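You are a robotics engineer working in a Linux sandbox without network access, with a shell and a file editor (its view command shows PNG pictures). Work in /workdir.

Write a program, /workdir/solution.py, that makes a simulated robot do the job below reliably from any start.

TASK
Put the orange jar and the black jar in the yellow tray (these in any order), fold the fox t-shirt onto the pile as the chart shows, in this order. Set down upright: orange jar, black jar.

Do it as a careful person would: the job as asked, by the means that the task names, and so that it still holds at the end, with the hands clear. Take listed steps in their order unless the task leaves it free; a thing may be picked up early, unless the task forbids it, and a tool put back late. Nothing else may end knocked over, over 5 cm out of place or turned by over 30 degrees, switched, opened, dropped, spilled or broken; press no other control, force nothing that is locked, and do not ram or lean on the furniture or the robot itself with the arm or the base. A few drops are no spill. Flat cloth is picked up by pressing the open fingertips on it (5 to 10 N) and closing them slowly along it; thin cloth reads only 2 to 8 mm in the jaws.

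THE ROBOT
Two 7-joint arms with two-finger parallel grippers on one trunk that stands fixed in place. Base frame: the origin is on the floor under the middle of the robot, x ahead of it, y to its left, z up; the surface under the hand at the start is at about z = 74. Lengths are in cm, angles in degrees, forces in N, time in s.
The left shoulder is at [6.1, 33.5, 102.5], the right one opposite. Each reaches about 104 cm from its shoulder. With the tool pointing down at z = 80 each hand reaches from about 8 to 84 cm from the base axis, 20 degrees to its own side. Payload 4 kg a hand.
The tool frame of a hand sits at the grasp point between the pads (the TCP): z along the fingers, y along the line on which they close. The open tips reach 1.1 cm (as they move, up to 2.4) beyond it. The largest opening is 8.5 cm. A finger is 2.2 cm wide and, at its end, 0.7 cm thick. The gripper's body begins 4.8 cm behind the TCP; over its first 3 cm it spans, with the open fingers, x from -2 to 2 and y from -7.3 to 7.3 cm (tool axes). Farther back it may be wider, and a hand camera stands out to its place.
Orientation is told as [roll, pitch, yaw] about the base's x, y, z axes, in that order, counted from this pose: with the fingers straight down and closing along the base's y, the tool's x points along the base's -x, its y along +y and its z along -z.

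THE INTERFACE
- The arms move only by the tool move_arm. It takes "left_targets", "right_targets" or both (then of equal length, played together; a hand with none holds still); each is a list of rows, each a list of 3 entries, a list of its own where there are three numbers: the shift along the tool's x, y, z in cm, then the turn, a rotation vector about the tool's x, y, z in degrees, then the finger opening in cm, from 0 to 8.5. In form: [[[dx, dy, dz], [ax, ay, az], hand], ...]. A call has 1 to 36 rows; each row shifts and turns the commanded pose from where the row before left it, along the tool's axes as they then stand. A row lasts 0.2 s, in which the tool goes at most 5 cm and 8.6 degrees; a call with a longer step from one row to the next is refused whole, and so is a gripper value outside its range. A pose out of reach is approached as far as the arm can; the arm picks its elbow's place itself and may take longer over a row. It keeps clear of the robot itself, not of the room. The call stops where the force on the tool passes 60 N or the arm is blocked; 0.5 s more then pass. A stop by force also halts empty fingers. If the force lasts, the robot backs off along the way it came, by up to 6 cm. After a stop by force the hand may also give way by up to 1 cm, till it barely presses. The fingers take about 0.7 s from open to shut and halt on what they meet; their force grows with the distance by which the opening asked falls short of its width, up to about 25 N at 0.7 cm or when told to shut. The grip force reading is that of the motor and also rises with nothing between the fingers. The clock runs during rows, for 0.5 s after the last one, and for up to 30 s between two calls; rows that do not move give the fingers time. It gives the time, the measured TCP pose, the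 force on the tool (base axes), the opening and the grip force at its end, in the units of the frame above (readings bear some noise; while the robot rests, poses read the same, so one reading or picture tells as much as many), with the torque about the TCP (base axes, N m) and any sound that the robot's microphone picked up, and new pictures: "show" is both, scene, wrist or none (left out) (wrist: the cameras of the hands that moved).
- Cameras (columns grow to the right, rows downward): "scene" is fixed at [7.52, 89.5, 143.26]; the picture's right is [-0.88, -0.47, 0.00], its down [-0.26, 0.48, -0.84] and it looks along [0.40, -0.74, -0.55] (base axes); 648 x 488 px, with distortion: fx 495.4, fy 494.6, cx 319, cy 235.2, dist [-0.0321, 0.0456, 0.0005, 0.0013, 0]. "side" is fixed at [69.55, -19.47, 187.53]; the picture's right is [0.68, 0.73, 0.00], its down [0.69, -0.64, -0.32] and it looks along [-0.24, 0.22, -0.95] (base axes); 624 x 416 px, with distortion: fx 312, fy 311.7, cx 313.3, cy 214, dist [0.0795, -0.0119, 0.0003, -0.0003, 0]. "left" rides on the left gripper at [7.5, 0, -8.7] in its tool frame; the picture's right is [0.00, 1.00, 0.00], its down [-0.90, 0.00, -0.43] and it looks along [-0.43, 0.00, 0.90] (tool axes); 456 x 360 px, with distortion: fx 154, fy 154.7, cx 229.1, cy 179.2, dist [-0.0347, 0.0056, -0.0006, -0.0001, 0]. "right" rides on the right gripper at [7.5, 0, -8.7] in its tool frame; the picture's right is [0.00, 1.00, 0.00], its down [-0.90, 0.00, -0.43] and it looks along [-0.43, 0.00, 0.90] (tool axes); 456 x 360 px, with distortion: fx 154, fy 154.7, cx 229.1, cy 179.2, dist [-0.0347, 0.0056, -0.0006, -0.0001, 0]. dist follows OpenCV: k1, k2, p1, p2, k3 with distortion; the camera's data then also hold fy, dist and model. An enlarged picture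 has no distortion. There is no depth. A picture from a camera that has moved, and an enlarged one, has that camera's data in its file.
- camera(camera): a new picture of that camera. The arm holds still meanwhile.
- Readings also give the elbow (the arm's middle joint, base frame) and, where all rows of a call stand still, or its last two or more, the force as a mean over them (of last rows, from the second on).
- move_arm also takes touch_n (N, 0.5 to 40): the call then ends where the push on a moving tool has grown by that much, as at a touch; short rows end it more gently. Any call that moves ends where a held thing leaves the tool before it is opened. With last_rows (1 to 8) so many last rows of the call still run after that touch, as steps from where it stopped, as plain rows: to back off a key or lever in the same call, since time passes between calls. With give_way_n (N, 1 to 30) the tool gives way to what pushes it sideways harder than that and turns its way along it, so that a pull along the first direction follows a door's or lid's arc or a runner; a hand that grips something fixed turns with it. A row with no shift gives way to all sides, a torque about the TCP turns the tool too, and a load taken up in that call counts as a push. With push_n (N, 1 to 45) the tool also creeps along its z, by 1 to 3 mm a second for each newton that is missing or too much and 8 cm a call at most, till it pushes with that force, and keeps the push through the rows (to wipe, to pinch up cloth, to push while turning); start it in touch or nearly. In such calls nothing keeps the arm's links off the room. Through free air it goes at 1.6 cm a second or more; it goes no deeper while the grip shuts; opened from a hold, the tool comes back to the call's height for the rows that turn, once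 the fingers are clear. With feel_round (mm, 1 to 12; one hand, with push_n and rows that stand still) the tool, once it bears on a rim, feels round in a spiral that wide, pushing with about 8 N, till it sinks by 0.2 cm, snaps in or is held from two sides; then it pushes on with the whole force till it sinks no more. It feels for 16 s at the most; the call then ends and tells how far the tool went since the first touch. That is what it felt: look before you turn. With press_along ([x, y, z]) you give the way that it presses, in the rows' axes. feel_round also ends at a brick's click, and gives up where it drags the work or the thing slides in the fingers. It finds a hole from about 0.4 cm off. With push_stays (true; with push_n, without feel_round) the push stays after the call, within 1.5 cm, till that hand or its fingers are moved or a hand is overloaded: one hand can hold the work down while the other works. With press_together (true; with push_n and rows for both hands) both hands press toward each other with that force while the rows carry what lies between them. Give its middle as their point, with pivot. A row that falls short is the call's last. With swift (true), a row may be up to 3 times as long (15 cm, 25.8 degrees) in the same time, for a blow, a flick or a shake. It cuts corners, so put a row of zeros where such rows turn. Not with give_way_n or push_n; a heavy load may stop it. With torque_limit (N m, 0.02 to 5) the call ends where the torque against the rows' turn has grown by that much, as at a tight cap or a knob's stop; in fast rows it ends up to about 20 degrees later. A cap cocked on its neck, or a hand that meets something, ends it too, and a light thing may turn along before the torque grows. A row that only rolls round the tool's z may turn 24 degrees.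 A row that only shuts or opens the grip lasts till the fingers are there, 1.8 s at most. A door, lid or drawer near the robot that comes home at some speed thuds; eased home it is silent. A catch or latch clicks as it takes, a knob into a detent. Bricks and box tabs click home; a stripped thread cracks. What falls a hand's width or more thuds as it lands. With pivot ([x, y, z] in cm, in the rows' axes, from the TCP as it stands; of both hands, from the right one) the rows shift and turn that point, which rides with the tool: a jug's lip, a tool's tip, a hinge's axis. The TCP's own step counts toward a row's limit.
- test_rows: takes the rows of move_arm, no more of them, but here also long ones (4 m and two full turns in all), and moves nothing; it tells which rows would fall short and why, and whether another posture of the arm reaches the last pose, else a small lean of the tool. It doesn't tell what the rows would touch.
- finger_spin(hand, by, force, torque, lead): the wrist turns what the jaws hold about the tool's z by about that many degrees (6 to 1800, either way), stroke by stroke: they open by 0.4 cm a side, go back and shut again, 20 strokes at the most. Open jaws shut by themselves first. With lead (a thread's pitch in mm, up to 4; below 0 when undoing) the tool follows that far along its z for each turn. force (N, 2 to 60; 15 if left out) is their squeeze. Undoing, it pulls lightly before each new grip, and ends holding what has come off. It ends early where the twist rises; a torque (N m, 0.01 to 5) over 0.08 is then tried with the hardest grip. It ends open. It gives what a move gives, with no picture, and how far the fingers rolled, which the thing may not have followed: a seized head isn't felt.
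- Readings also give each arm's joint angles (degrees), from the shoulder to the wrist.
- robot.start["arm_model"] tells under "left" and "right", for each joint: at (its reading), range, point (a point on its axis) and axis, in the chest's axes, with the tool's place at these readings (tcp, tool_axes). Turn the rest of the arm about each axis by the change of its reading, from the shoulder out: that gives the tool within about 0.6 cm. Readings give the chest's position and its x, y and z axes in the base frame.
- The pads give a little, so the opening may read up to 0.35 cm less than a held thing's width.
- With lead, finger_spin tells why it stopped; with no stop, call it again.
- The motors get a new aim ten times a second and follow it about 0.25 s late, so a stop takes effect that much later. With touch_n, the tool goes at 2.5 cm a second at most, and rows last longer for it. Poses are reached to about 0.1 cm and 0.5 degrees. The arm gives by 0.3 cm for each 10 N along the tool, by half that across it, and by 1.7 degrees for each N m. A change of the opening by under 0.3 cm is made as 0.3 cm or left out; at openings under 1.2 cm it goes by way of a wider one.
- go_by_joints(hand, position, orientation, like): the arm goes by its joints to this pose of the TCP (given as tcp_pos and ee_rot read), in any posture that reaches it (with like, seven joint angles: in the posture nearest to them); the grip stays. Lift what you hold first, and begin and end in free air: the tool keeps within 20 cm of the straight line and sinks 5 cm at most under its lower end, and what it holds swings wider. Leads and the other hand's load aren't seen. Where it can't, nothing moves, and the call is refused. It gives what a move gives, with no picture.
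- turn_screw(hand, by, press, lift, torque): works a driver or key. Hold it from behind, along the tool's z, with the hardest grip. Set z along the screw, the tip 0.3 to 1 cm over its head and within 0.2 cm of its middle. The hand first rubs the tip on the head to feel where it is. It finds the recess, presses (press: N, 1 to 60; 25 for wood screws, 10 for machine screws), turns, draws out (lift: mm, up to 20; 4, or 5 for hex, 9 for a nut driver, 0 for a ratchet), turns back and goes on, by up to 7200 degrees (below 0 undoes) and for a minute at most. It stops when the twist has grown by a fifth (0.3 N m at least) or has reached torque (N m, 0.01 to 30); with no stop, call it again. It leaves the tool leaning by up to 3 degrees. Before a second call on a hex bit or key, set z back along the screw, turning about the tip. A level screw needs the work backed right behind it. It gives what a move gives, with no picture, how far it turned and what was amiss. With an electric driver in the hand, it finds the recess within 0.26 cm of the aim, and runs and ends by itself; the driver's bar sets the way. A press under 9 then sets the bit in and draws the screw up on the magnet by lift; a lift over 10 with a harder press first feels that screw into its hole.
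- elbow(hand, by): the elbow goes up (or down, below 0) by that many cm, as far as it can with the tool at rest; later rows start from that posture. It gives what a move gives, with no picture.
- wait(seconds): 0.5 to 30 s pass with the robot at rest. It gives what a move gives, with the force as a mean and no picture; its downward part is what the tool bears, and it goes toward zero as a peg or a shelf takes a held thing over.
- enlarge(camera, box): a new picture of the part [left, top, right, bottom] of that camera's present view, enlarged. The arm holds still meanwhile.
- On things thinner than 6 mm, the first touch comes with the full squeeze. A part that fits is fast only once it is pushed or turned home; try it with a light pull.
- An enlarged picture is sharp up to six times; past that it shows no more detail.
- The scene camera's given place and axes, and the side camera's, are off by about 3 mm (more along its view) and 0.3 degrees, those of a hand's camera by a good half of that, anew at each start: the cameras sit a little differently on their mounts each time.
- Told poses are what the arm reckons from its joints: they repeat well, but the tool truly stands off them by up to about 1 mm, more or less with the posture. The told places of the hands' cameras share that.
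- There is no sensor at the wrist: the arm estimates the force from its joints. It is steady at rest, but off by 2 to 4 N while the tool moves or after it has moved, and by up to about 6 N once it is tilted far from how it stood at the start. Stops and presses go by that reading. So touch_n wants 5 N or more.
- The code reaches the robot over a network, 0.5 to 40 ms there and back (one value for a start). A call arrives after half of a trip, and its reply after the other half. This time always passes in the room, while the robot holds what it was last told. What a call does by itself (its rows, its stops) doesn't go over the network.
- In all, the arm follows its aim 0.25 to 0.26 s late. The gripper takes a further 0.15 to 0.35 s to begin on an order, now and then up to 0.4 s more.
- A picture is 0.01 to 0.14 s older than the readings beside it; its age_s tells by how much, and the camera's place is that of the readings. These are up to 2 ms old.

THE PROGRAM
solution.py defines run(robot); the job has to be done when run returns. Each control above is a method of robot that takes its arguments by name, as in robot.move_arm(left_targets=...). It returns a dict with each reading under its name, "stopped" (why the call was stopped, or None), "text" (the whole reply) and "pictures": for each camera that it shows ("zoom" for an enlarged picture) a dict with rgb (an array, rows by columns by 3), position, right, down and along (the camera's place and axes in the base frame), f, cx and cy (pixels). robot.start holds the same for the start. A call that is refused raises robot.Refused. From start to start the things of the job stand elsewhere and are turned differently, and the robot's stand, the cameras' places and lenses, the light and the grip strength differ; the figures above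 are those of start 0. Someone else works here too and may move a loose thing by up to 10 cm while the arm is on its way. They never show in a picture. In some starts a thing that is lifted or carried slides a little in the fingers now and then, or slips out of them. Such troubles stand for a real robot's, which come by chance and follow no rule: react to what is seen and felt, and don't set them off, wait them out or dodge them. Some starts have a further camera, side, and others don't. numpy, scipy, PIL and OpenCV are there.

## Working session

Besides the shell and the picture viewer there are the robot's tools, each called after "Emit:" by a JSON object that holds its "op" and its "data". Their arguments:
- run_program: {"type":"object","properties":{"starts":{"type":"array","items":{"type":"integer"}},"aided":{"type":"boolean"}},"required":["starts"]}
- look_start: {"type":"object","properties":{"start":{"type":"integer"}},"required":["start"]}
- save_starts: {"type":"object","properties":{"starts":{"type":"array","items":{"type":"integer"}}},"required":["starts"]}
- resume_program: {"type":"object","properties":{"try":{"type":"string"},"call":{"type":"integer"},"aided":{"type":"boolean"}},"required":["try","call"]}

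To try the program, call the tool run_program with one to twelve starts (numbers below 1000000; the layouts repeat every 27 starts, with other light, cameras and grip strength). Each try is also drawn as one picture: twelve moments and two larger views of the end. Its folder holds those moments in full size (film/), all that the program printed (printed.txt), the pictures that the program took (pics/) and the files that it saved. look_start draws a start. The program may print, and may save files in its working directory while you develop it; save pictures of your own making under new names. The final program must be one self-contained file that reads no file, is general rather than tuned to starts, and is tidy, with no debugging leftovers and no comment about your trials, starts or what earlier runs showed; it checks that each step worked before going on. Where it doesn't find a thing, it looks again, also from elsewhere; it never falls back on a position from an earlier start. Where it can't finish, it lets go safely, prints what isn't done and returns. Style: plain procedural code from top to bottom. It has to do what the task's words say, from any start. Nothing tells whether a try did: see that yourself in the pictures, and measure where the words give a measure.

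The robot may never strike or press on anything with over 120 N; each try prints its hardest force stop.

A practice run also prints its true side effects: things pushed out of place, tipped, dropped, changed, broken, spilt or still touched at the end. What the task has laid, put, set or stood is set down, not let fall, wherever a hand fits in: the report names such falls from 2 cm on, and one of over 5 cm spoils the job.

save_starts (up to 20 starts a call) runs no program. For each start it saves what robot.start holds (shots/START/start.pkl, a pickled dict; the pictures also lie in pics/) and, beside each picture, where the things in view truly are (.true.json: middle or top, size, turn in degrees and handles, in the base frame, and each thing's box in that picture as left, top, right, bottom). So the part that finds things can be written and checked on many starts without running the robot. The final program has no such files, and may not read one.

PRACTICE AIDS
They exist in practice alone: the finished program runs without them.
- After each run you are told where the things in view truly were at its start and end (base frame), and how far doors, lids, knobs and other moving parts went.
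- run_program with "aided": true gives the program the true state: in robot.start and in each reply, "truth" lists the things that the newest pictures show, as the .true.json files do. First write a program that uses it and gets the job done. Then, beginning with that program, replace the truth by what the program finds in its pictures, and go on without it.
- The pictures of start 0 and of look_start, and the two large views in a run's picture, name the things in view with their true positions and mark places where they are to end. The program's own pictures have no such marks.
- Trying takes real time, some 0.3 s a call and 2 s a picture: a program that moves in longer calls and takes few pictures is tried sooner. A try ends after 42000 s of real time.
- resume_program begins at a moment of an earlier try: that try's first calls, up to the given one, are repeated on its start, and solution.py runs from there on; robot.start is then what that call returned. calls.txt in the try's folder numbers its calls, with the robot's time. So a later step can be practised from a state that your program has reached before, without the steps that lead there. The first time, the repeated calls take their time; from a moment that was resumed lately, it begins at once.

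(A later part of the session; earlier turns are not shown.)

```bash
cd /workdir && cat src/a_motion.py && cat src/e_cloth.py && cat src/f_spread.py
```

```text
import itertools

import cv2
import numpy as np
from scipy import ndimage, optimize
from scipy.spatial.transform import Rotation

HANDS = ("left", "right")
TABLE = 74.0
SHOULDER = {"left": np.array([6.1, 33.5, 102.5]), "right": np.array([6.1, -33.5, 102.5])}
UPPER_ARM, FOREARM, HAND_LENGTH = 42.1, 31.4, 31.0

state = {}


class Unfinished(Exception):
    """A step of the job could not be done."""


# ---------------------------------------------------------------- geometry

def unit(degrees):
    return np.array([np.cos(np.radians(degrees)), np.sin(np.radians(degrees))])


def bearing(vector):
    return float(np.degrees(np.arctan2(vector[1], vector[0])))


def wrap(degrees, period=360.0):
    return (degrees + period / 2) % period - period / 2


def norm(vector):
    return float(np.linalg.norm(vector))


def at(xy, height):
    """The point over xy at a height above the table."""
    return np.array([xy[0], xy[1], TABLE + height])


def to_world(frame, local):
    """A frame is (x, y, angle) on the table; local points are (along, to the left)."""
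    return np.asarray(frame[:2]) + np.asarray(local, float) @ np.array([unit(frame[2]), unit(frame[2] + 90)])


def to_local(frame, points):
    return (np.asarray(points, float)[..., :2] - frame[:2]) @ np.array([unit(frame[2]), unit(frame[2] + 90)]).T


# ---------------------------------------------------------------- arms
# A pose is [x, y, z, heading, lean x, lean y, opening]. The heading is the side on which
# the hand's camera sits; the lean tilts the fingers from straight down, in degrees.

def tool_axes(pose):
    x = unit(pose[3])
    upright = np.array([[x[0], x[1], 0], [x[1], -x[0], 0], [0, 0, -1]])
    return cv2.Rodrigues(np.radians([pose[5], -pose[4], 0]))[0] @ upright


def outward(hand, point):
    return bearing(np.asarray(point)[:2] - SHOULDER[hand][:2])


def wrist_of(pose):
    return pose[:3] - HAND_LENGTH * tool_axes(pose)[:, 2]


def strain(hand, pose):
    """Above zero where the arm would be too stretched or its wrist too bent."""
    line = wrist_of(pose) - SHOULDER[hand]
    span = norm(line)
    slope = np.arcsin(line[2] / span)
    slope -= np.arccos(np.clip((span ** 2 + FOREARM ** 2 - UPPER_ARM ** 2) / (2 * span * FOREARM), -1, 1))
    forearm = np.append(unit(bearing(line)) * np.cos(slope), np.sin(slope))
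    bend = np.degrees(np.arccos(np.clip(forearm @ tool_axes(pose)[:, 2], -1, 1)))
    return max(span - 71.5, (bend - 112) / 3)


def make_pose(hand, point, heading, opening, lean=(0, 0)):
    """A pose at the point, leaning outward as much as the arm needs to get there."""
    for extra in range(0, 100, 2):
        pose = np.array([*point, heading, *(np.asarray(lean) + extra * unit(outward(hand, point))), opening], float)
        if strain(hand, pose) <= 0:
            break
    centre = outward(hand, wrist_of(pose))
    pose[3] = centre + wrap(heading - centre)
    return pose


def measured_pose(hand):
    reading = state["reading"]
    axes = Rotation.from_euler("xyz", reading[hand + "_ee_rot"], degrees=True).as_matrix() * [-1, 1, -1]
    lean = unit(bearing(axes[:, 2])) * np.degrees(np.arccos(np.clip(-axes[2, 2], -1, 1)))
    heading = bearing(Rotation.from_rotvec([-lean[1], lean[0], 0], degrees=True).apply(axes[:, 0]))
    pose = np.array([*reading[hand + "_tcp_pos"], heading, *lean, state["opening"][hand]])
    roll = reading[hand + "_joint angles"][6] * (1 if hand == "right" else -1)
    centre = outward(hand, wrist_of(pose)) + roll
    pose[3] = centre + wrap(heading - centre)
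    return pose


def pose_of(hand):
    return state["aim"][hand].copy()


def width_of(hand):
    return state["reading"][hand + "_width"]


def changed(pose, shift=(0, 0, 0), opening=None):
    pose = pose.copy()
    pose[:3] += shift
    if opening is not None:
        pose[6] = opening
    return pose


def move(ways, pace=4.8, **options):
    """Takes each hand through its poses, at most pace cm a row; the hands keep in step."""
    ways = {hand: np.atleast_2d(way) for hand, way in ways.items()}
    legs = max(len(way) for way in ways.values())
    paces = np.broadcast_to(pace, legs)
    if paces.max() > 5:
        options["swift"] = True
    track = {hand: [pose_of(hand)] for hand in ways}
    for leg in range(legs):
        ends = {hand: way[min(leg, len(way) - 1)] for hand, way in ways.items()}
        count = 1
        for hand, end in ends.items():
            gap = end - track[hand][-1]
            turn = np.hypot(gap[3], norm(gap[4:6])) + 0.4 * min(abs(gap[3]), norm(gap[4:6]))
            roll = abs(gap[3] - outward(hand, wrist_of(end)) + outward(hand, wrist_of(track[hand][-1])))
            count = max(count, int(np.ceil(max(norm(gap[:3]) / paces[leg], turn / (12 if paces[leg] > 5 else 8.4), roll / 10.5))))
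        for hand, end in ends.items():
            track[hand] += [changed(pose, opening=end[6]) for pose in np.linspace(track[hand][-1], end, count + 1)[1:]]
    rows = {hand: [] for hand in ways}
    for hand, poses in track.items():
        axes = [tool_axes(pose) for pose in poses]
        for i in range(len(poses) - 1):
            shift = axes[i].T @ (poses[i + 1][:3] - poses[i][:3])
            turn = Rotation.from_matrix(axes[i].T @ axes[i + 1]).as_rotvec(degrees=True)
            rows[hand].append([shift.tolist(), turn.tolist(), float(poses[i + 1][6])])
    for first in range(0, len(rows[hand]), 36):
        targets = {hand + "_targets": part[first:first + 36] for hand, part in rows.items()}
        state["reading"] = state["robot"].move_arm(**targets, **options)
        if state["reading"]["stopped"]:
            break
    arrived = not state["reading"]["stopped"]
    for hand in ways:
        end = track[hand][-1]
        state["opening"][hand] = end[6]
        actual = measured_pose(hand)
        miss = norm(actual[:3] - end[:3]) + 0.1 * norm(actual[3:6] - end[3:6])
        slack = 1.0 if end[2] < TABLE + 3.2 else 0.22
        state["aim"][hand] = end if miss < slack and not state["reading"]["stopped"] else actual
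        arrived = arrived and miss < 1.5
    log_move(ways, track)  #DBG
    return arrived


def swivel_of(hand):
    """How far the elbow has swung sideways about the line from the shoulder to the wrist."""
    line = wrist_of(measured_pose(hand)) - SHOULDER[hand]
    side = np.append(unit(bearing(line) + 90), 0)
    elbow = np.asarray(state["reading"][hand + "_elbow"]) - SHOULDER[hand]
    return abs(bearing([elbow @ np.cross(line / norm(line), side), elbow @ side]))


def go_upright(hand, pose):
    """Takes a hand to a pose in free air, in the posture with the elbow up and ahead."""
    side = 1 if hand == "right" else -1
    ahead = outward(hand, wrist_of(pose))
    angles = Rotation.from_matrix(tool_axes(pose) * [-1, 1, -1]).as_euler("xyz", degrees=True)
    try:
        state["reading"] = state["robot"].go_by_joints(
            hand=hand, position=pose[:3].tolist(), orientation=angles.tolist(),
            like=[side * ahead, 25, 0, 75, 0, 85, side * float(wrap(pose[3] - ahead))])
        state["aim"][hand] = measured_pose(hand)
    except state["robot"].Refused:
        move({hand: pose})
    log("  go_upright", hand, state["reading"][hand + "_joint angles"])  #DBG


def raise_elbow(hand):
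    if swivel_of(hand) > 17:
        try:
            state["reading"] = state["robot"].elbow(hand=hand, by=20)
        except state["robot"].Refused:
            return
        if norm(measured_pose(hand)[:3] - pose_of(hand)[:3]) > 0.22:
            state["aim"][hand] = measured_pose(hand)
        log("  elbow", hand, state["reading"][hand + "_joint angles"])  #DBG


def travel(ways):
    """Moves empty hands through free air, one after the other if they would meet, and keeps their elbows up."""
    for hand in ways:
        if abs(state["reading"][hand + "_joint angles"][2]) > 60 and pose_of(hand)[2] > TABLE + 20:
            go_upright(hand, pose_of(hand))
        raise_elbow(hand)
    turns = [list(ways)]
    if len(ways) == 2:
        tracks = [np.vstack([pose_of(hand), ways[hand]]) for hand in HANDS]
        tracks = [np.pad(track, [(0, max(map(len, tracks)) - len(track)), (0, 0)], "edge") for track in tracks]
        tracks = [np.vstack([np.linspace(*leg, 5) for leg in zip(track, track[1:])]) for track in tracks]
        left, right = ([arm_balls(hand, pose) for pose in track] for hand, track in zip(HANDS, tracks))
        gaps = np.minimum([[gap_between(one, other) for other in right] for one in left], 5)
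        turns = max((gaps.diagonal().min() + 0.5, [HANDS]), (min(*gaps[:, 0], *gaps[-1]), [["left"], ["right"]]),
                    (min(*gaps[0], *gaps[:, -1]), [["right"], ["left"]]), key=lambda choice: choice[0])
        if turns[0] < 5 or len(turns[1]) > 1: log("  turns", *turns)  #DBG
        turns = turns[1]
    arrived = all([move({hand: ways[hand] for hand in hands}, pace=9) for hands in turns])
    for hand in ways:
        raise_elbow(hand)
    return arrived


def other_than(hand):
    return HANDS[1 - HANDS.index(hand)]


def tip_height(pose):
    """How far the lowest fingertip corner lies under the TCP."""
    reach = 2.4 - 5.7 * (1 - np.sqrt(1 - ((pose[6] / 2 - 0.55) / 5.7) ** 2))
    x, y, z = tool_axes(pose)[2]
    return -z * reach + 1.1 * abs(x) + (pose[6] / 2 + 0.7) * abs(y)


def tips_at(pose, height):
    pose = pose.copy()
    pose[2] = TABLE + height + tip_height(pose)
    return pose


def begin(robot):
    state.clear()
    state.update(robot=robot, reading=robot.start)
    state["opening"] = {hand: min(8.5, robot.start[hand + "_width"]) for hand in HANDS}
    state["opening"] = {hand: w if robot.start[hand + "_grip_force"] < 5 else 0 for hand, w in state["opening"].items()}  #DBG
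    state["aim"] = {hand: measured_pose(hand) for hand in HANDS}


# ---------------------------------------------------------------- handling cloth

def level_pose(hand, point, heading, opening, lean=0.0):
    """A pose with both fingertips on the table at the point, leaning along its heading more if the reach needs it."""
    sign = np.sign(unit(heading) @ unit(outward(hand, point)) + 1e-6)
    for extra in range(0, 49, 4):
        pose = tips_at(np.array([*point, 0, heading, *((lean + sign * extra) * unit(heading)), opening]), 0)
        if strain(hand, pose) <= 0:
            break
    return pose


def grip_choices(hand, point, closing, opening, leeway=30.0, turn=0.0, camera_side=None, target=None):
    """Costs and poses of pinches at a point that close about along a bearing and leave room to turn after, best first."""
    choices = []
    for heading in closing + 90 + np.arange(0, 360, 15):
        for lean in (0, -14, 14):
            pose = level_pose(hand, point, outward(hand, point) + wrap(heading - outward(hand, point)), opening, lean)
            roll = pose[3] + turn - outward(hand, point if target is None else target)
            cost = awkwardness(hand, pose) + (norm(pose[4:6]) / 18) ** 2 + (wrap(heading - 90 - closing, 180) / leeway) ** 2
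            cost += max(0, abs(roll) - 135) ** 2 / 300 + abs(roll) / 300
            if camera_side is not None:
                cost += 1.5 * (1 - unit(heading) @ unit(camera_side))
            choices.append((cost, pose))
    return sorted(choices, key=lambda choice: choice[0])


def grip_pair(wishes, orders=(HANDS, HANDS[::-1])):
    """The hands and poses for two pinches at once, with the arms clear of each other there and at the targets."""
    pairs = []
    for hands in orders:
        sides = [[(cost, pose, arm_balls(hand, pose),
                   arm_balls(hand, held_pose(hand, at(wish.get("target", wish["point"]), 3), pose[3], pose[4:6])))
                  for cost, pose in grip_choices(hand, **wish)[:28]] for hand, wish in zip(hands, wishes)]
        for one in sides[0]:
            for other in sides[1]:
                gap = min(gap_between(one[2], other[2]), gap_between(one[3], other[3]))
                pairs.append((one[0] + other[0] + max(0, 5 - gap) ** 2 / 2, dict(zip(hands, (one[1], other[1]))), gap))
    best = min(pairs, key=lambda pair: pair[0])
    log("  pair", best[0], best[2], *[x for item in best[1].items() for x in item])  #DBG
    return best[1]


def held_pose(hand, point, heading, lean=(0, 0)):
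    """A pose for a hand that holds cloth: the wrist keeps its winding and stays short of its stops."""
    pose = make_pose(hand, point, heading, 0, lean)
    centre = outward(hand, wrist_of(pose))
    pose[3] = np.clip(heading, centre - 165, centre + 165)
    return pose


def hover(grips, height=8.0):
    ways = {}
    for hand, grip in grips.items():
        high = max(min(pose_of(hand)[2] - TABLE, 20), height)
        ways[hand] = [changed(held_pose(hand, at(grip, level), grip[3], grip[4:6]), opening=grip[6]) for level in (high, height)]
    return travel(ways)


def holds_cloth(hands):
    return all(width_of(hand) > 0.09 for hand in hands)


def pinch(grips, level=0.0):
    """Presses the open fingertips on the cloth and closes them along it."""
    press = 0.15
    if not move({hand: [tips_at(grip, level + 1.5), tips_at(grip, level - press)] for hand, grip in grips.items()},
                pace=[4, 0.9]):
        return False
    move({hand: tips_at(changed(grip, opening=0), level - press) for hand, grip in grips.items()})
    return holds_cloth(grips)


def release(hands, opening=4.0, rise=8.0):
    move({hand: [changed(pose_of(hand), opening=opening), changed(pose_of(hand), (0, 0, rise), opening)] for hand in hands}, pace=3)


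def shirt_in(view, height=0.2):
    """The part of the table that the shirt covers in a view."""
    tray = hidden_by(view, rectangle(state["tray"], TRAY_LENGTH, TRAY_WIDTH), JAR_HEIGHT + 1)
    cloth = mask_of(view, "teal", height) | (mask_of(view, "warm", height) & on_table() & ~grown(tray, 1.5))
    parts = blobs(grown(grown(cloth & ~pile_cover(view) & ~chart_cover(view), 0.2), -0.2), 40)
    if not parts:
        return np.zeros(MAP_SHAPE, bool)
    return grown(grown(drawn(outline_of(parts[0])), -0.4), 0.4)


def look_at_shirt(distance=58.0):
    """A view of the whole shirt, with its mask and outline."""
    centre = state["shirt"]
    for attempt in range(5):
        hand = "left" if centre[1] > 12 else "right"
        view = look_down(hand, centre, distance, 0.6 * distance if attempt == 0 else None)
        mask = shirt_in(view)
        if area_of(mask) > 100:
            outline = outline_of(mask).astype(float)
            centre = state["shirt"] = (outline.min(0) + outline.max(0)) / 2
            if attempt >= 2 or mask_of(view, "seen")[grown(mask, 0.8)].all():
                return {**view, "mask": mask, "outline": outline}
        else:
            centre = np.array([state["edge"] + 32, np.interp(attempt, [0, 3], [state["pile"][1], state["tray"][1]])])
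        distance = min(distance + 6, 64)
    raise Unfinished("the shirt was lost from sight")


def corner_toward(outline, direction, inset):
    """The point just inside the outline's outermost corner along a bearing, and the bearing into the cloth."""
    tip = np.argmax(outline @ unit(direction))
    sides = [outline[(tip + step) % len(outline)] - outline[tip] for step in (18, -18)]
    inward = bearing(sides[0] / norm(sides[0]) - sides[1] / norm(sides[1])) + 90
    return outline[tip] + inset * unit(inward), inward


def long_axis(outline):
    """The bearing of an outline's longest chord, from its right end to its left."""
    hull = hull_of(outline)
    chords = (hull[:, None] - hull).reshape(-1, 2)
    return 110 + wrap(bearing(max(chords, key=norm)) - 110, 180)


# ---------------------------------------------------------------- spreading the shirt
# The shirt's frame lies in its middle and points from the collar to the hem.

SHIRT_LENGTH = 44.0
FLAT_HALF = np.array([[22, 15.6], [-3.8, 16.4], [-3, 20], [-11.5, 23], [-17.8, 15], [-22, 5.6]])
SHAKEN_HALF = np.array([[20, 18], [-2, 18], [-3, 25], [-14, 25]])


def choose_place(half_outline, leeway):
    """The frame for an outline that leaves most room around it, with its far corners in reach of both hands."""
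    outline = np.vstack([half_outline, half_outline[::-1] * [1, -1]])
    rim = np.linspace(outline, np.roll(outline, -1, 0), 4, endpoint=False).reshape(-1, 2)

    def cost(frame):
        points = to_world(frame, np.vstack([rim, rim / 2]) + [0, 1])
        room = clearance(np.column_stack([points, np.full(len(points), TABLE + 2)]))
        reach = max(norm(corner - SHOULDER[hand][:2]) for corner in to_world(frame, outline[[0, -1]]) for hand in HANDS)
        return (np.sum(np.maximum(0, 9 - room) ** 3) / 30 + 4 * max(0, state["edge"] + 3 - points[:, 0].min()) ** 2
                + max(0, reach - 84) ** 2 / leeway ** 2 * 4 + (frame[2] / leeway) ** 2 + abs(frame[1]) / 20 + (frame[0] - 52) ** 2 / 100)

    between = (state["tray"][1] + state["pile"][1]) / 2
    best = np.array([state["edge"] + 27, between, 0])
    for steps in ([3, 4, 8], [1, 1.3, 3], [0.3, 0.4, 1]):
        best = min(best + steps * (np.indices((7, 7, 7)).reshape(3, -1).T - 3), key=cost)
    return best


def drag_into_reach(view):
    """Pulls the shirt's left end out of the heap with the right hand, to where the left hand can take it."""
    point, inward = corner_toward(view["outline"], long_axis(view["outline"]) - 12, 1.5)
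    way = unit(outward("left", point) + 180)
    target = point + way * max(20, norm(point - SHOULDER["left"][:2]) - 83)
    grip = grip_choices("right", point, inward + 90, 4.0, 60, camera_side=inward + 180)[0][1]
    if hover({"right": grip}) and pinch({"right": grip}):
        move({"right": [held_pose("right", at(place, height), grip[3])
                        for place, height in ((point + 3 * way, 7), (target - 3 * way, 7), (target, 2.9))]}, pace=4)
    release(["right"])
    state["shirt"] = state["shirt"] + (target - point) / 2


def hang_and_lay(wishes, work, length, end, direction, span):
    """Lifts the shirt by two corners, pulls it taut and draws it onto the table, to end that far along the workplace."""
    points = np.array([wish["point"] for wish in wishes])
    turn = wrap(work[2] + 90 - bearing(points[0] - points[1]))
    grips = grip_pair([{**wish, "turn": turn} for wish in wishes], [HANDS])
    if not (hover(grips) and pinch(grips)):
        release(HANDS)
        return False

    def both(stations):
        return {hand: [held_pose(hand, at(middle + side * apart / 2 * unit(work[2] + 90 - (1 - share) * turn), height),
                                 grips[hand][3] + share * turn) for middle, height, apart, share in stations]
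                for hand, side in zip(HANDS, (1, -1))}

    middle, apart = points.mean(0), norm(points[0] - points[1])
    start = to_world(work, [end - direction * (length + 3), 0])
    high = max(length + 9, 45)
    move(both([(middle, 9, apart, 0), (middle + 0.2 * (work[:2] - middle), high, apart, 0.5), (start, high, span[0], 1)]))
    move(both([(start, high, span[1], 1)]), pace=0.5, touch_n=6)
    apart = norm(measured_pose("left")[:3] - measured_pose("right")[:3]) * 0.97
    log("APART", apart)  #DBG
    watch("hang", at(start, high - 18), cams=("scene",))  #DBG
    move(both([(to_world(work, [end - direction * back, 0]), height, apart, 1)
               for back, height in ((length + 2, length + 4), (length / 2, length / 2 + 1), (4, 5), (0, 2.9))]), pace=4)
    release(HANDS)
    state["shirt"] = work[:2]
    return True
```

```bash
cd /workdir && cat dev/pin.py dev/stage.py dev/st.py dev/lg.sh dev/mon.py; python3 dev/pin.py 018
```

```text
# usage: pin.py runglob : force at press / after closing and widths for each edge pinch
import sys,glob,re
for d in sorted(glob.glob('/workdir/runs/'+sys.argv[1]+'*')):
    L=[l for l in open(d+'/log.txt') if 'TRUE' not in l]; out=[]
    for i,l in enumerate(L):
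        if 'pinched' in l:
            mv=[x for x in L[max(0,i-6):i] if ' mv ' in x][-2:]
            F=[[round(float(z)) for z in re.findall(r'F\[[^,]*,[^,]*,([^\]]*)\]',x)] for x in mv]; w=re.findall(r' w([-0-9.]+)',mv[-1])
            out.append(f"{F[0]}>{F[1]} w{','.join(w)}".replace(', ',','))
    print(d.split('start')[1],' | '.join(out))
exec(open('/workdir/dev/off.py').read())
# usage: stage.py runglob marker idxs radius size cols : the look_down pictures after the n-th marker picture
run,mark,idx,rad,size,cols=sys.argv[1].split(','),sys.argv[2],eval(sys.argv[3]),float(sys.argv[4]),int(sys.argv[5]),int(sys.argv[6])
narrow=float(sys.argv[7]) if len(sys.argv)>7 else 1
ims=[]
for d in sum([sorted(glob.glob('runs/'+r+'*')) for r in run],[]):
    if not restore(d): continue
    al=sorted(glob.glob(d+'/p[0-9]*.pkl')); ms=[i for i,f in enumerate(al) if mark in f]
    fs=[f for f in al[(ms[0] if ms else 0):] if 'look_down' in f]
    for i in np.atleast_1d(idx):
        w=int(size*narrow)
        if i>=len(fs) or -i>len(fs): ims.append(np.zeros((size,w,3),np.uint8)); continue
        v=load(fs[i]); m=shirt_in(v); P=MAP_XY[m]; c=(P.min(0)+P.max(0))/2 if area_of(m)>200 else state['pile'][:2]
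        g=(size/2-np.indices((size,size)))*2*rad/size
        px=project(v,np.dstack([g[0]+c[0],g[1]+c[1],g[0]*0+TABLE+(0 if area_of(m)>200 else 4.2)])).astype(np.float32)
        im=cv2.remap(v['rgb'],px,None,cv2.INTER_CUBIC); im=np.clip(im*(200/np.percentile(im,90)),0,255).astype(np.uint8)[:,(size-w)//2:(size-w)//2+w].copy()
        cv2.putText(im,d[5:8]+' '+d.split('start')[1]+' '+os.path.basename(fs[i])[:3],(3,14),0,0.45,(255,0,0),1); ims.append(im)
sheet(ims,cols)
exec(open('/workdir/dev/off.py').read())
# usage: st.py runs name cols : true-ortho picture + height map from the stereo pair (colour scale 0..6 cm above the base level)
def heights(a,b,frame,base,R=15,N=240):
    g=(N/2-np.indices((N,N)))*2*R/N; xy=to_world(frame,np.dstack([g[0],g[1]]))
    def prep(p):
        x=p['rgb'].astype(np.float32).mean(2); x=np.log(x+10); return cv2.GaussianBlur(x,(0,0),0.8)-cv2.GaussianBlur(x,(0,0),5)
    A,B=prep(a),prep(b); hs=np.arange(-1,base+8,0.1); C=[]; blur=lambda x,s=2.5:cv2.GaussianBlur(x,(0,0),s)
    for h in hs:
        P=np.dstack([xy,np.full((N,N),TABLE+h)]); u,v=(cv2.remap(I,project(p,P).astype(np.float32),None,cv2.INTER_CUBIC) for I,p in((A,a),(B,b)))
        C.append(blur(blur(u*v)/np.sqrt(blur(u*u)*blur(v*v)+1e-10),3.5))
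    C=np.array(C); H=cv2.medianBlur(hs[C.argmax(0)].astype(np.float32),5); P=np.dstack([xy,H+TABLE])
    col=[cv2.remap(p['table'].astype(np.float32),project(p,P).astype(np.float32),None,cv2.INTER_LINEAR)>0 for p in(a,b)]
    im=cv2.remap(a['rgb'],project(a,P).astype(np.float32),None,cv2.INTER_CUBIC); H[col[0]|col[1]]=0
    return H,im,g
if __name__=='__main__':
  ims=[]
  for d in sum([sorted(glob.glob('runs/'+r+'*')) for r in sys.argv[1].split(',')],[]):
    for name in sys.argv[2].split(','):
        fs=sorted(glob.glob(d+'/p*st_'+name+'.pkl'))
        if len(fs)<2 or not restore(d): continue
        a,b=load(fs[-2]),load(fs[-1]); base=0 if name.startswith('packet') else 4.2
        if base: f=state['pile']
        else: f=np.array(eval(re.findall(r'FIT (\[[^\]]*\])',open(d+'/log.txt').read())[-1])); f[:2]=to_world(f,[-11,0])
        H,im,g=heights(a,b,f,base); im=np.clip(im*(200/np.percentile(im,90)),0,255).astype(np.uint8); im[H<=0]=230
        hm=cv2.applyColorMap(np.clip((H-base)/6*255,0,255).astype(np.uint8),cv2.COLORMAP_TURBO)[:,:,::-1].copy()
        for I in(im,hm): cv2.rectangle(I,(120-76,120-92),(120+76,120+92),(255,255,255) if I is hm else (255,0,0),1)
        core=H[(abs(g[0])<8)&(abs(g[1])<7)]-base
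        cv2.putText(im,d.split('start')[1]+' '+name,(3,14),0,0.45,(255,0,0),1); cv2.putText(hm,'%.1f %.1f %.1f'%tuple(np.percentile(core,[5,50,95])),(3,14),0,0.45,(255,255,255),1)
        ims.append(np.hstack([im,hm]))
  sheet(ims,int(sys.argv[3]))
#!/bin/bash
# usage: lg.sh rundir from_t to_t
awk -v a=$2 -v b=$3 '{match($0,/t=[0-9.]+/); t=substr($0,RSTART+2,RLENGTH-2)+0; if(t>=a&&t<=b)print}' /workdir/runs/$1/log.txt | grep -v "TRUE" | sed -E 's/^\[[0-9]+s /[/; s/ err\[(-?0\.[0-2],?){6}\]//g; s/ j\[[^]]*\]//g; s/\.0([],])/\1/g; s/-0([],])/0\1/g' | cut -c1-${4:-260}
import sys,cv2,numpy as np,os
# usage: mon.py cols width files...
cols=int(sys.argv[1]); W=int(sys.argv[2]); fs=sys.argv[3:]
ims=[]
for f in fs:
    im=cv2.imread(f); im=cv2.resize(im,(W,int(im.shape[0]*W/im.shape[1])),interpolation=cv2.INTER_AREA if W<im.shape[1] else cv2.INTER_CUBIC)
    cv2.putText(im,f.replace('runs/','').replace('_start','s').replace('.png','').replace('.jpg','')[-30:],(3,14),0,0.45,(0,0,255),1); ims.append(im)
H=max(i.shape[0] for i in ims); ims=[np.pad(i,((0,H-i.shape[0]),(0,0),(0,0))) for i in ims]
while len(ims)%cols: ims.append(ims[0]*0)
cv2.imwrite('/workdir/tmp/a.jpg',np.vstack([np.hstack(ims[i:i+cols]) for i in range(0,len(ims),cols)]),[1,92])
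1622 [3,12]>[3,12] w0.27,0.27 | [8,10]>[7,10] w0.27,0.27 | [5,2]>[6,3] w0.19,0.19 | [14,8]>[14,8] w0.23,0.34
1653 [8,11]>[8,11] w0.44,0.35 | [5,11]>[5,11] w0.4,0.29 | [6,7]>[6,8] w0.2,0.2 | [12,9]>[12,9] w0.33,0.44
1686 [4,12]>[4,12] w0.25,0.4 | [6,10]>[6,10] w0.31,0.53 | [7,5]>[8,5] w0.19,0.31 | [15,9]>[15,9] w0.28,0.28
1714 [3,14]>[3,14] w0.23,0.35 | [5,17]>[5,17] w0.2,0.35 | [9,8]>[9,8] w0.2,0.27 | [14,14]>[13,14] w0.23,0.31
1747 [3,14]>[3,14] w0.33,0.2 | [4,14]>[4,15] w0.29,0.4 | [5,6]>[6,6] w0.16,0.36 | [10,19]>[10,20] w0.2,0.4
1779 [6,10]>[6,10] w0.24,0.19 | [10,8]>[10,9] w0.32,0.19 | [6,7]>[6,7] w0.24,0.32 | [12,24]>[12,23] w0.16,0.41
1792 [3,14]>[2,14] w0.32,0.28 | [7,13]>[7,13] w0.24,0.28 | [4,5]>[5,4] w0.16,0.24 | [9,12]>[9,12] w0.0,0.0
1834 [4,13]>[4,13] w0.35,0.35 | [7,15]>[8,15] w0.32,0.45
1836 [8,13]>[8,14] w0.32,0.32 | [5,14]>[4,14] w0.32,0.24
1884 [4,12]>[4,12] w0.44,0.27 | [4,19]>[4,19] w0.24,0.37 | [5,6]>[5,6] w0.24,0.27 | [13,12]>[13,12] w0.24,0.24
1910 [6,11]>[6,11] w0.2,0.24 | [4,16]>[4,16] w0.36,0.41
1925 [3,9]>[3,9] w0.25,0.2 | [3,8]>[3,8] w0.25,0.39 | [6,7]>[6,7] w0.25,0.36 | [14,8]>[14,8] w0.25,0.59
```

```bash
cd /workdir && for s in 1834 1836 1910; do echo == $s; grep -v TRUE runs/018_start$s/log.txt | grep -n "PLAN" | tail -1 | cut -c1-300; grep -v TRUE runs/018_start$s/log.txt | tail -22 | head -12 | sed -E 's/ j\[[^]]*\]//g' | cut -c1-330; done
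```

```text
== 1834
126:[1815s t=183.5] PLAN 6.17 gaps [6, 6, 6, 6, 6, 6, 7, 6, 6, 6, 5, 6, 6, 6, 7] l [69,22,-42,9,-15]>[44,-27,-18,20,-26] tr[0,0,0,0] r [68,7,33,11,13]>[51,-40,77,-10,8] tr[0,0,0,0]
[1794s t=177.3] OK True
[1794s t=177.3]   turns 2.87 [('left', 'right')]
[1798s t=179.0]   mv l [50.0,44.2,102.0,0.1,0.0,0.0,2.2] err[0.1,0.0,0.1,-0.3,0.3,-0.3] F[0.8,0.4,1.3] w2.2 | r [39.7,6.5,122.7,0.0,4.1,4.3,8.5] err[0.2,-0.0,0.0,0.1,-0.2,0.5] F[-1.6,-0.8,0.2] w8.47 n 5 
[1800s t=179.0]   pic p22_look_down
[1800s t=179.0] FIT [48.39, 15.89, -4.41] [0.39, 0.46, 0.46, 0.51, 0.31, 0.56, -0.01]
[1810s t=183.5]   mv l [50.0,18.0,102.0,0.1,0.0,0.0,2.2] err[0.2,0.0,0.1,-0.2,0.1,-0.1] F[-0.3,1.8,0.5] w2.2 | r [44.5,-42.2,109.3,90.0,0.0,0.0,8.5] err[-0.2,-0.1,0.5,-0.4,-0.0,-0.2] F[-0.7,-1.4,0.0] w8.47 n 15 
[1811s t=183.5]   pic p23_look_down
[1811s t=183.5] PILE [41.44, -36.92, 28.1]
[1815s t=183.5] PLAN 6.17 gaps [6, 6, 6, 6, 6, 6, 7, 6, 6, 6, 5, 6, 6, 6, 7] l [69,22,-42,9,-15]>[44,-27,-18,20,-26] tr[0,0,0,0] r [68,7,33,11,13]>[51,-40,77,-10,8] tr[0,0,0,0]
[1831s t=190.7]   mv l [69.3,22.1,82.0,-42.4,9.1,-15.3,3.2] err[-0.0,0.1,0.2,0.2,0.1,0.1] F[2.1,0.3,2.1] w3.18 | r [68.3,6.6,82.0,33.3,10.8,13.4,3.6] err[-0.1,0.1,0.0,0.2,0.2,-0.0] F[-1.3,-0.9,1.7] w3.6 n 12 
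[1853s t=192.0]   mv l [69.3,22.1,76.5,-42.4,9.1,-15.3,3.2] err[-0.1,0.1,0.2,0.3,-0.0,0.2] F[-1.5,1.2,6.1] w3.18 | r [68.3,6.6,76.5,33.3,10.8,13.4,3.6] err[-0.2,-0.0,0.2,0.3,0.0,-0.1] F[-2.4,-2.7,5.1] w3.6 n 4 
[2052s t=198.7]   mv l [68.2,20.9,76.4,-42.4,9.1,-15.3,0.0] err[0.0,0.1,0.3,0.1,0.3,0.3] F[1.3,1.1,6.4] w0.0 | r [67.3,8.2,76.4,33.3,10.8,13.4,0.0] err[0.1,-0.2,0.4,0.2,0.2,-0.0] F[-0.8,-3.6,7.8] w0.35 n 7 
== 1836
127:[1901s t=172.6] PLAN 5.94 gaps [6, 8, 6, 6, 7, 6, 6, 7, 6, 6, 6, 6, 6, 7, 6] l [67,2,-31,13,-12]>[47,-39,-23,2,-39] tr[0,0,0,0] r [68,-15,14,7,6]>[45,-55,1,-2,-4] tr[0,0,0,0]
[1884s t=166.9] OK True
[1888s t=168.6]   mv l [50.0,22.1,102.0,-3.0,0.0,0.0,1.3] err[-0.0,0.1,-0.0,0.2,0.5,-0.3] F[0.7,-1.2,0.7] w1.32 | r [41.3,-12.7,123.1,0.0,1.8,0.9,8.5] err[0.0,0.0,0.1,-0.1,0.1,0.1] F[0.8,0.5,0.5] w8.52 n 5 
[1889s t=168.6]   pic p22_look_down
[1889s t=168.6] FIT [47.71, -6.41, -0.32] [0.16, 0.49, 0.33, 0.17, 0.33, 0.25, -0.28]
[1898s t=172.6]   mv l [50.0,18.0,102.0,-3.0,0.0,0.0,1.3] err[-0.1,0.1,-0.1,0.1,0.2,-0.1] F[0.1,-1.1,-0.4] w1.32 | r [42.2,-51.9,109.3,90.0,0.0,0.0,8.5] err[-0.0,-0.0,0.2,-0.2,-0.2,-0.3] F[-0.7,-0.7,0.9] w8.52 n 15 
[1899s t=172.6]   pic p23_look_down
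[1899s t=172.6] PILE [39.18, -46.63, -8.74]
[1901s t=172.6] PLAN 5.94 gaps [6, 8, 6, 6, 7, 6, 6, 7, 6, 6, 6, 6, 6, 7, 6] l [67,2,-31,13,-12]>[47,-39,-23,2,-39] tr[0,0,0,0] r [68,-15,14,7,6]>[45,-55,1,-2,-4] tr[0,0,0,0]
[1911s t=177.4]   mv l [67.3,1.9,82.0,-30.9,13.2,-11.8,3.2] err[0.0,-0.0,0.3,-0.2,0.4,-0.3] F[0.6,0.1,1.0] w3.19 | r [68.0,-15.1,82.0,13.6,6.5,6.0,3.2] err[0.1,0.0,0.3,-0.1,0.1,-0.0] F[-0.1,-0.8,2.8] w3.17 n 14 
[1914s t=178.6]   elbow right [20.9, 52.2, 14.3, 68.6, -19.3, 53.8, 11.4]
[1936s t=179.9]   mv l [67.3,1.9,76.5,-30.9,13.2,-11.8,3.2] err[-0.1,0.1,0.2,0.3,-0.0,0.3] F[-0.4,0.3,7.1] w3.24 | r [68.0,-15.1,76.4,13.6,6.5,6.0,3.2] err[0.0,0.1,0.3,0.1,-0.0,-0.0] F[-1.3,-0.7,4.9] w3.19 n 4 
[2012s t=182.3]   mv l [66.5,0.5,76.4,-30.9,13.2,-11.8,0.0] err[0.2,0.2,0.4,0.5,0.3,-0.2] F[1.1,1.1,7.6] w0.0 | r [67.6,-13.5,76.3,13.6,6.5,6.0,0.0] err[0.1,-0.1,0.5,-0.2,0.2,-0.0] F[-0.1,-2.0,7.1] w0.29 n 7 
== 1910
128:[1894s t=183.6] PLAN 7.5 gaps [6, 6, 6, 6, 6, 6, 8, 8, 6, 6, 6, 6, 6, 7, 8] l [68,-3,-10,7,-6]>[49,-54,-30,23,-54] tr[0,0,0,0] r [69,-19,59,5,19]>[46,-69,51,3,2] tr[0,0,0,0]
[1873s t=176.9] OK True
[1879s t=179.1]   mv l [50.0,18.0,102.0,-8.4,0.0,0.0,1.3] err[-0.2,-0.0,0.0,0.1,0.4,-0.3] F[-1.0,-1.2,-1.2] w1.36 | r [43.5,-17.0,123.3,0.0,0.0,0.0,8.5] err[-0.1,0.0,-0.0,0.0,0.1,0.3] F[0.0,0.3,1.1] w8.53 n 5 
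[1880s t=179.1]   pic p24_look_down
[1880s t=179.1] FIT [48.3, -10.8, -1.83] [0.51, 0.66, 0.77, 0.56, 0.65, 0.52, 0.11]
[1890s t=183.6]   mv l [50.0,18.0,102.0,-8.2,0.0,0.0,1.3] err[-0.0,-0.1,-0.1,-0.1,-0.2,-0.1] F[-1.3,-0.4,0.0] w1.36 | r [44.5,-66.1,109.3,90.0,0.0,0.0,8.5] err[-0.1,0.1,0.2,-0.1,0.1,0.2] F[-1.0,0.3,1.4] w8.53 n 15 
[1892s t=183.6]   pic p25_look_down
[1892s t=183.6] PILE [41.53, -60.81, -14.75]
[1894s t=183.6] PLAN 7.5 gaps [6, 6, 6, 6, 6, 6, 8, 8, 6, 6, 6, 6, 6, 7, 8] l [68,-3,-10,7,-6]>[49,-54,-30,23,-54] tr[0,0,0,0] r [69,-19,59,5,19]>[46,-69,51,3,2] tr[0,0,0,0]
[1906s t=189.6]   mv l [68.0,-3.3,82.0,-9.7,7.1,-5.8,3.2] err[-0.1,0.1,-0.2,0.2,-0.6,0.1] F[-1.0,0.1,-0.3] w3.16 | r [68.9,-18.6,82.0,59.4,5.4,18.7,3.6] err[-0.1,-0.0,0.1,0.2,-0.0,-0.1] F[-0.4,1.1,0.0] w3.64 n 10 
[1909s t=190.8]   elbow right [10.4, 52.9, 12.7, 69.6, -34.6, 56.6, 75.3]
[1933s t=192.3]   mv l [68.0,-3.3,76.4,-9.7,7.1,-5.8,3.2] err[0.1,-0.1,0.2,0.0,0.4,-0.1] F[-0.8,0.4,4.0] w3.16 | r [68.9,-18.6,76.5,59.4,5.4,18.7,3.6] err[-0.1,-0.0,0.2,0.2,-0.1,-0.0] F[0.2,2.3,3.7] w3.64 n 4 
[2013s t=194.6]   mv l [67.8,-4.9,76.4,-9.7,7.1,-5.8,0.0] err[0.1,0.0,0.4,0.1,0.4,0.3] F[-0.2,2.4,5.6] w0.0 | r [67.4,-17.7,76.5,59.4,5.4,18.7,0.0] err[0.1,-0.1,0.4,-0.0,0.3,0.1] F[0.9,0.5,5.3] w0.41 n 7 
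```

```bash
cd /workdir && python3 dev/stage.py 018 hang "[1,2,3]" 28 300 9 0.75 && cp tmp/a.jpg tmp/b.jpg && python3 dev/st.py 018 pile 3
```

```text
(no output)
```

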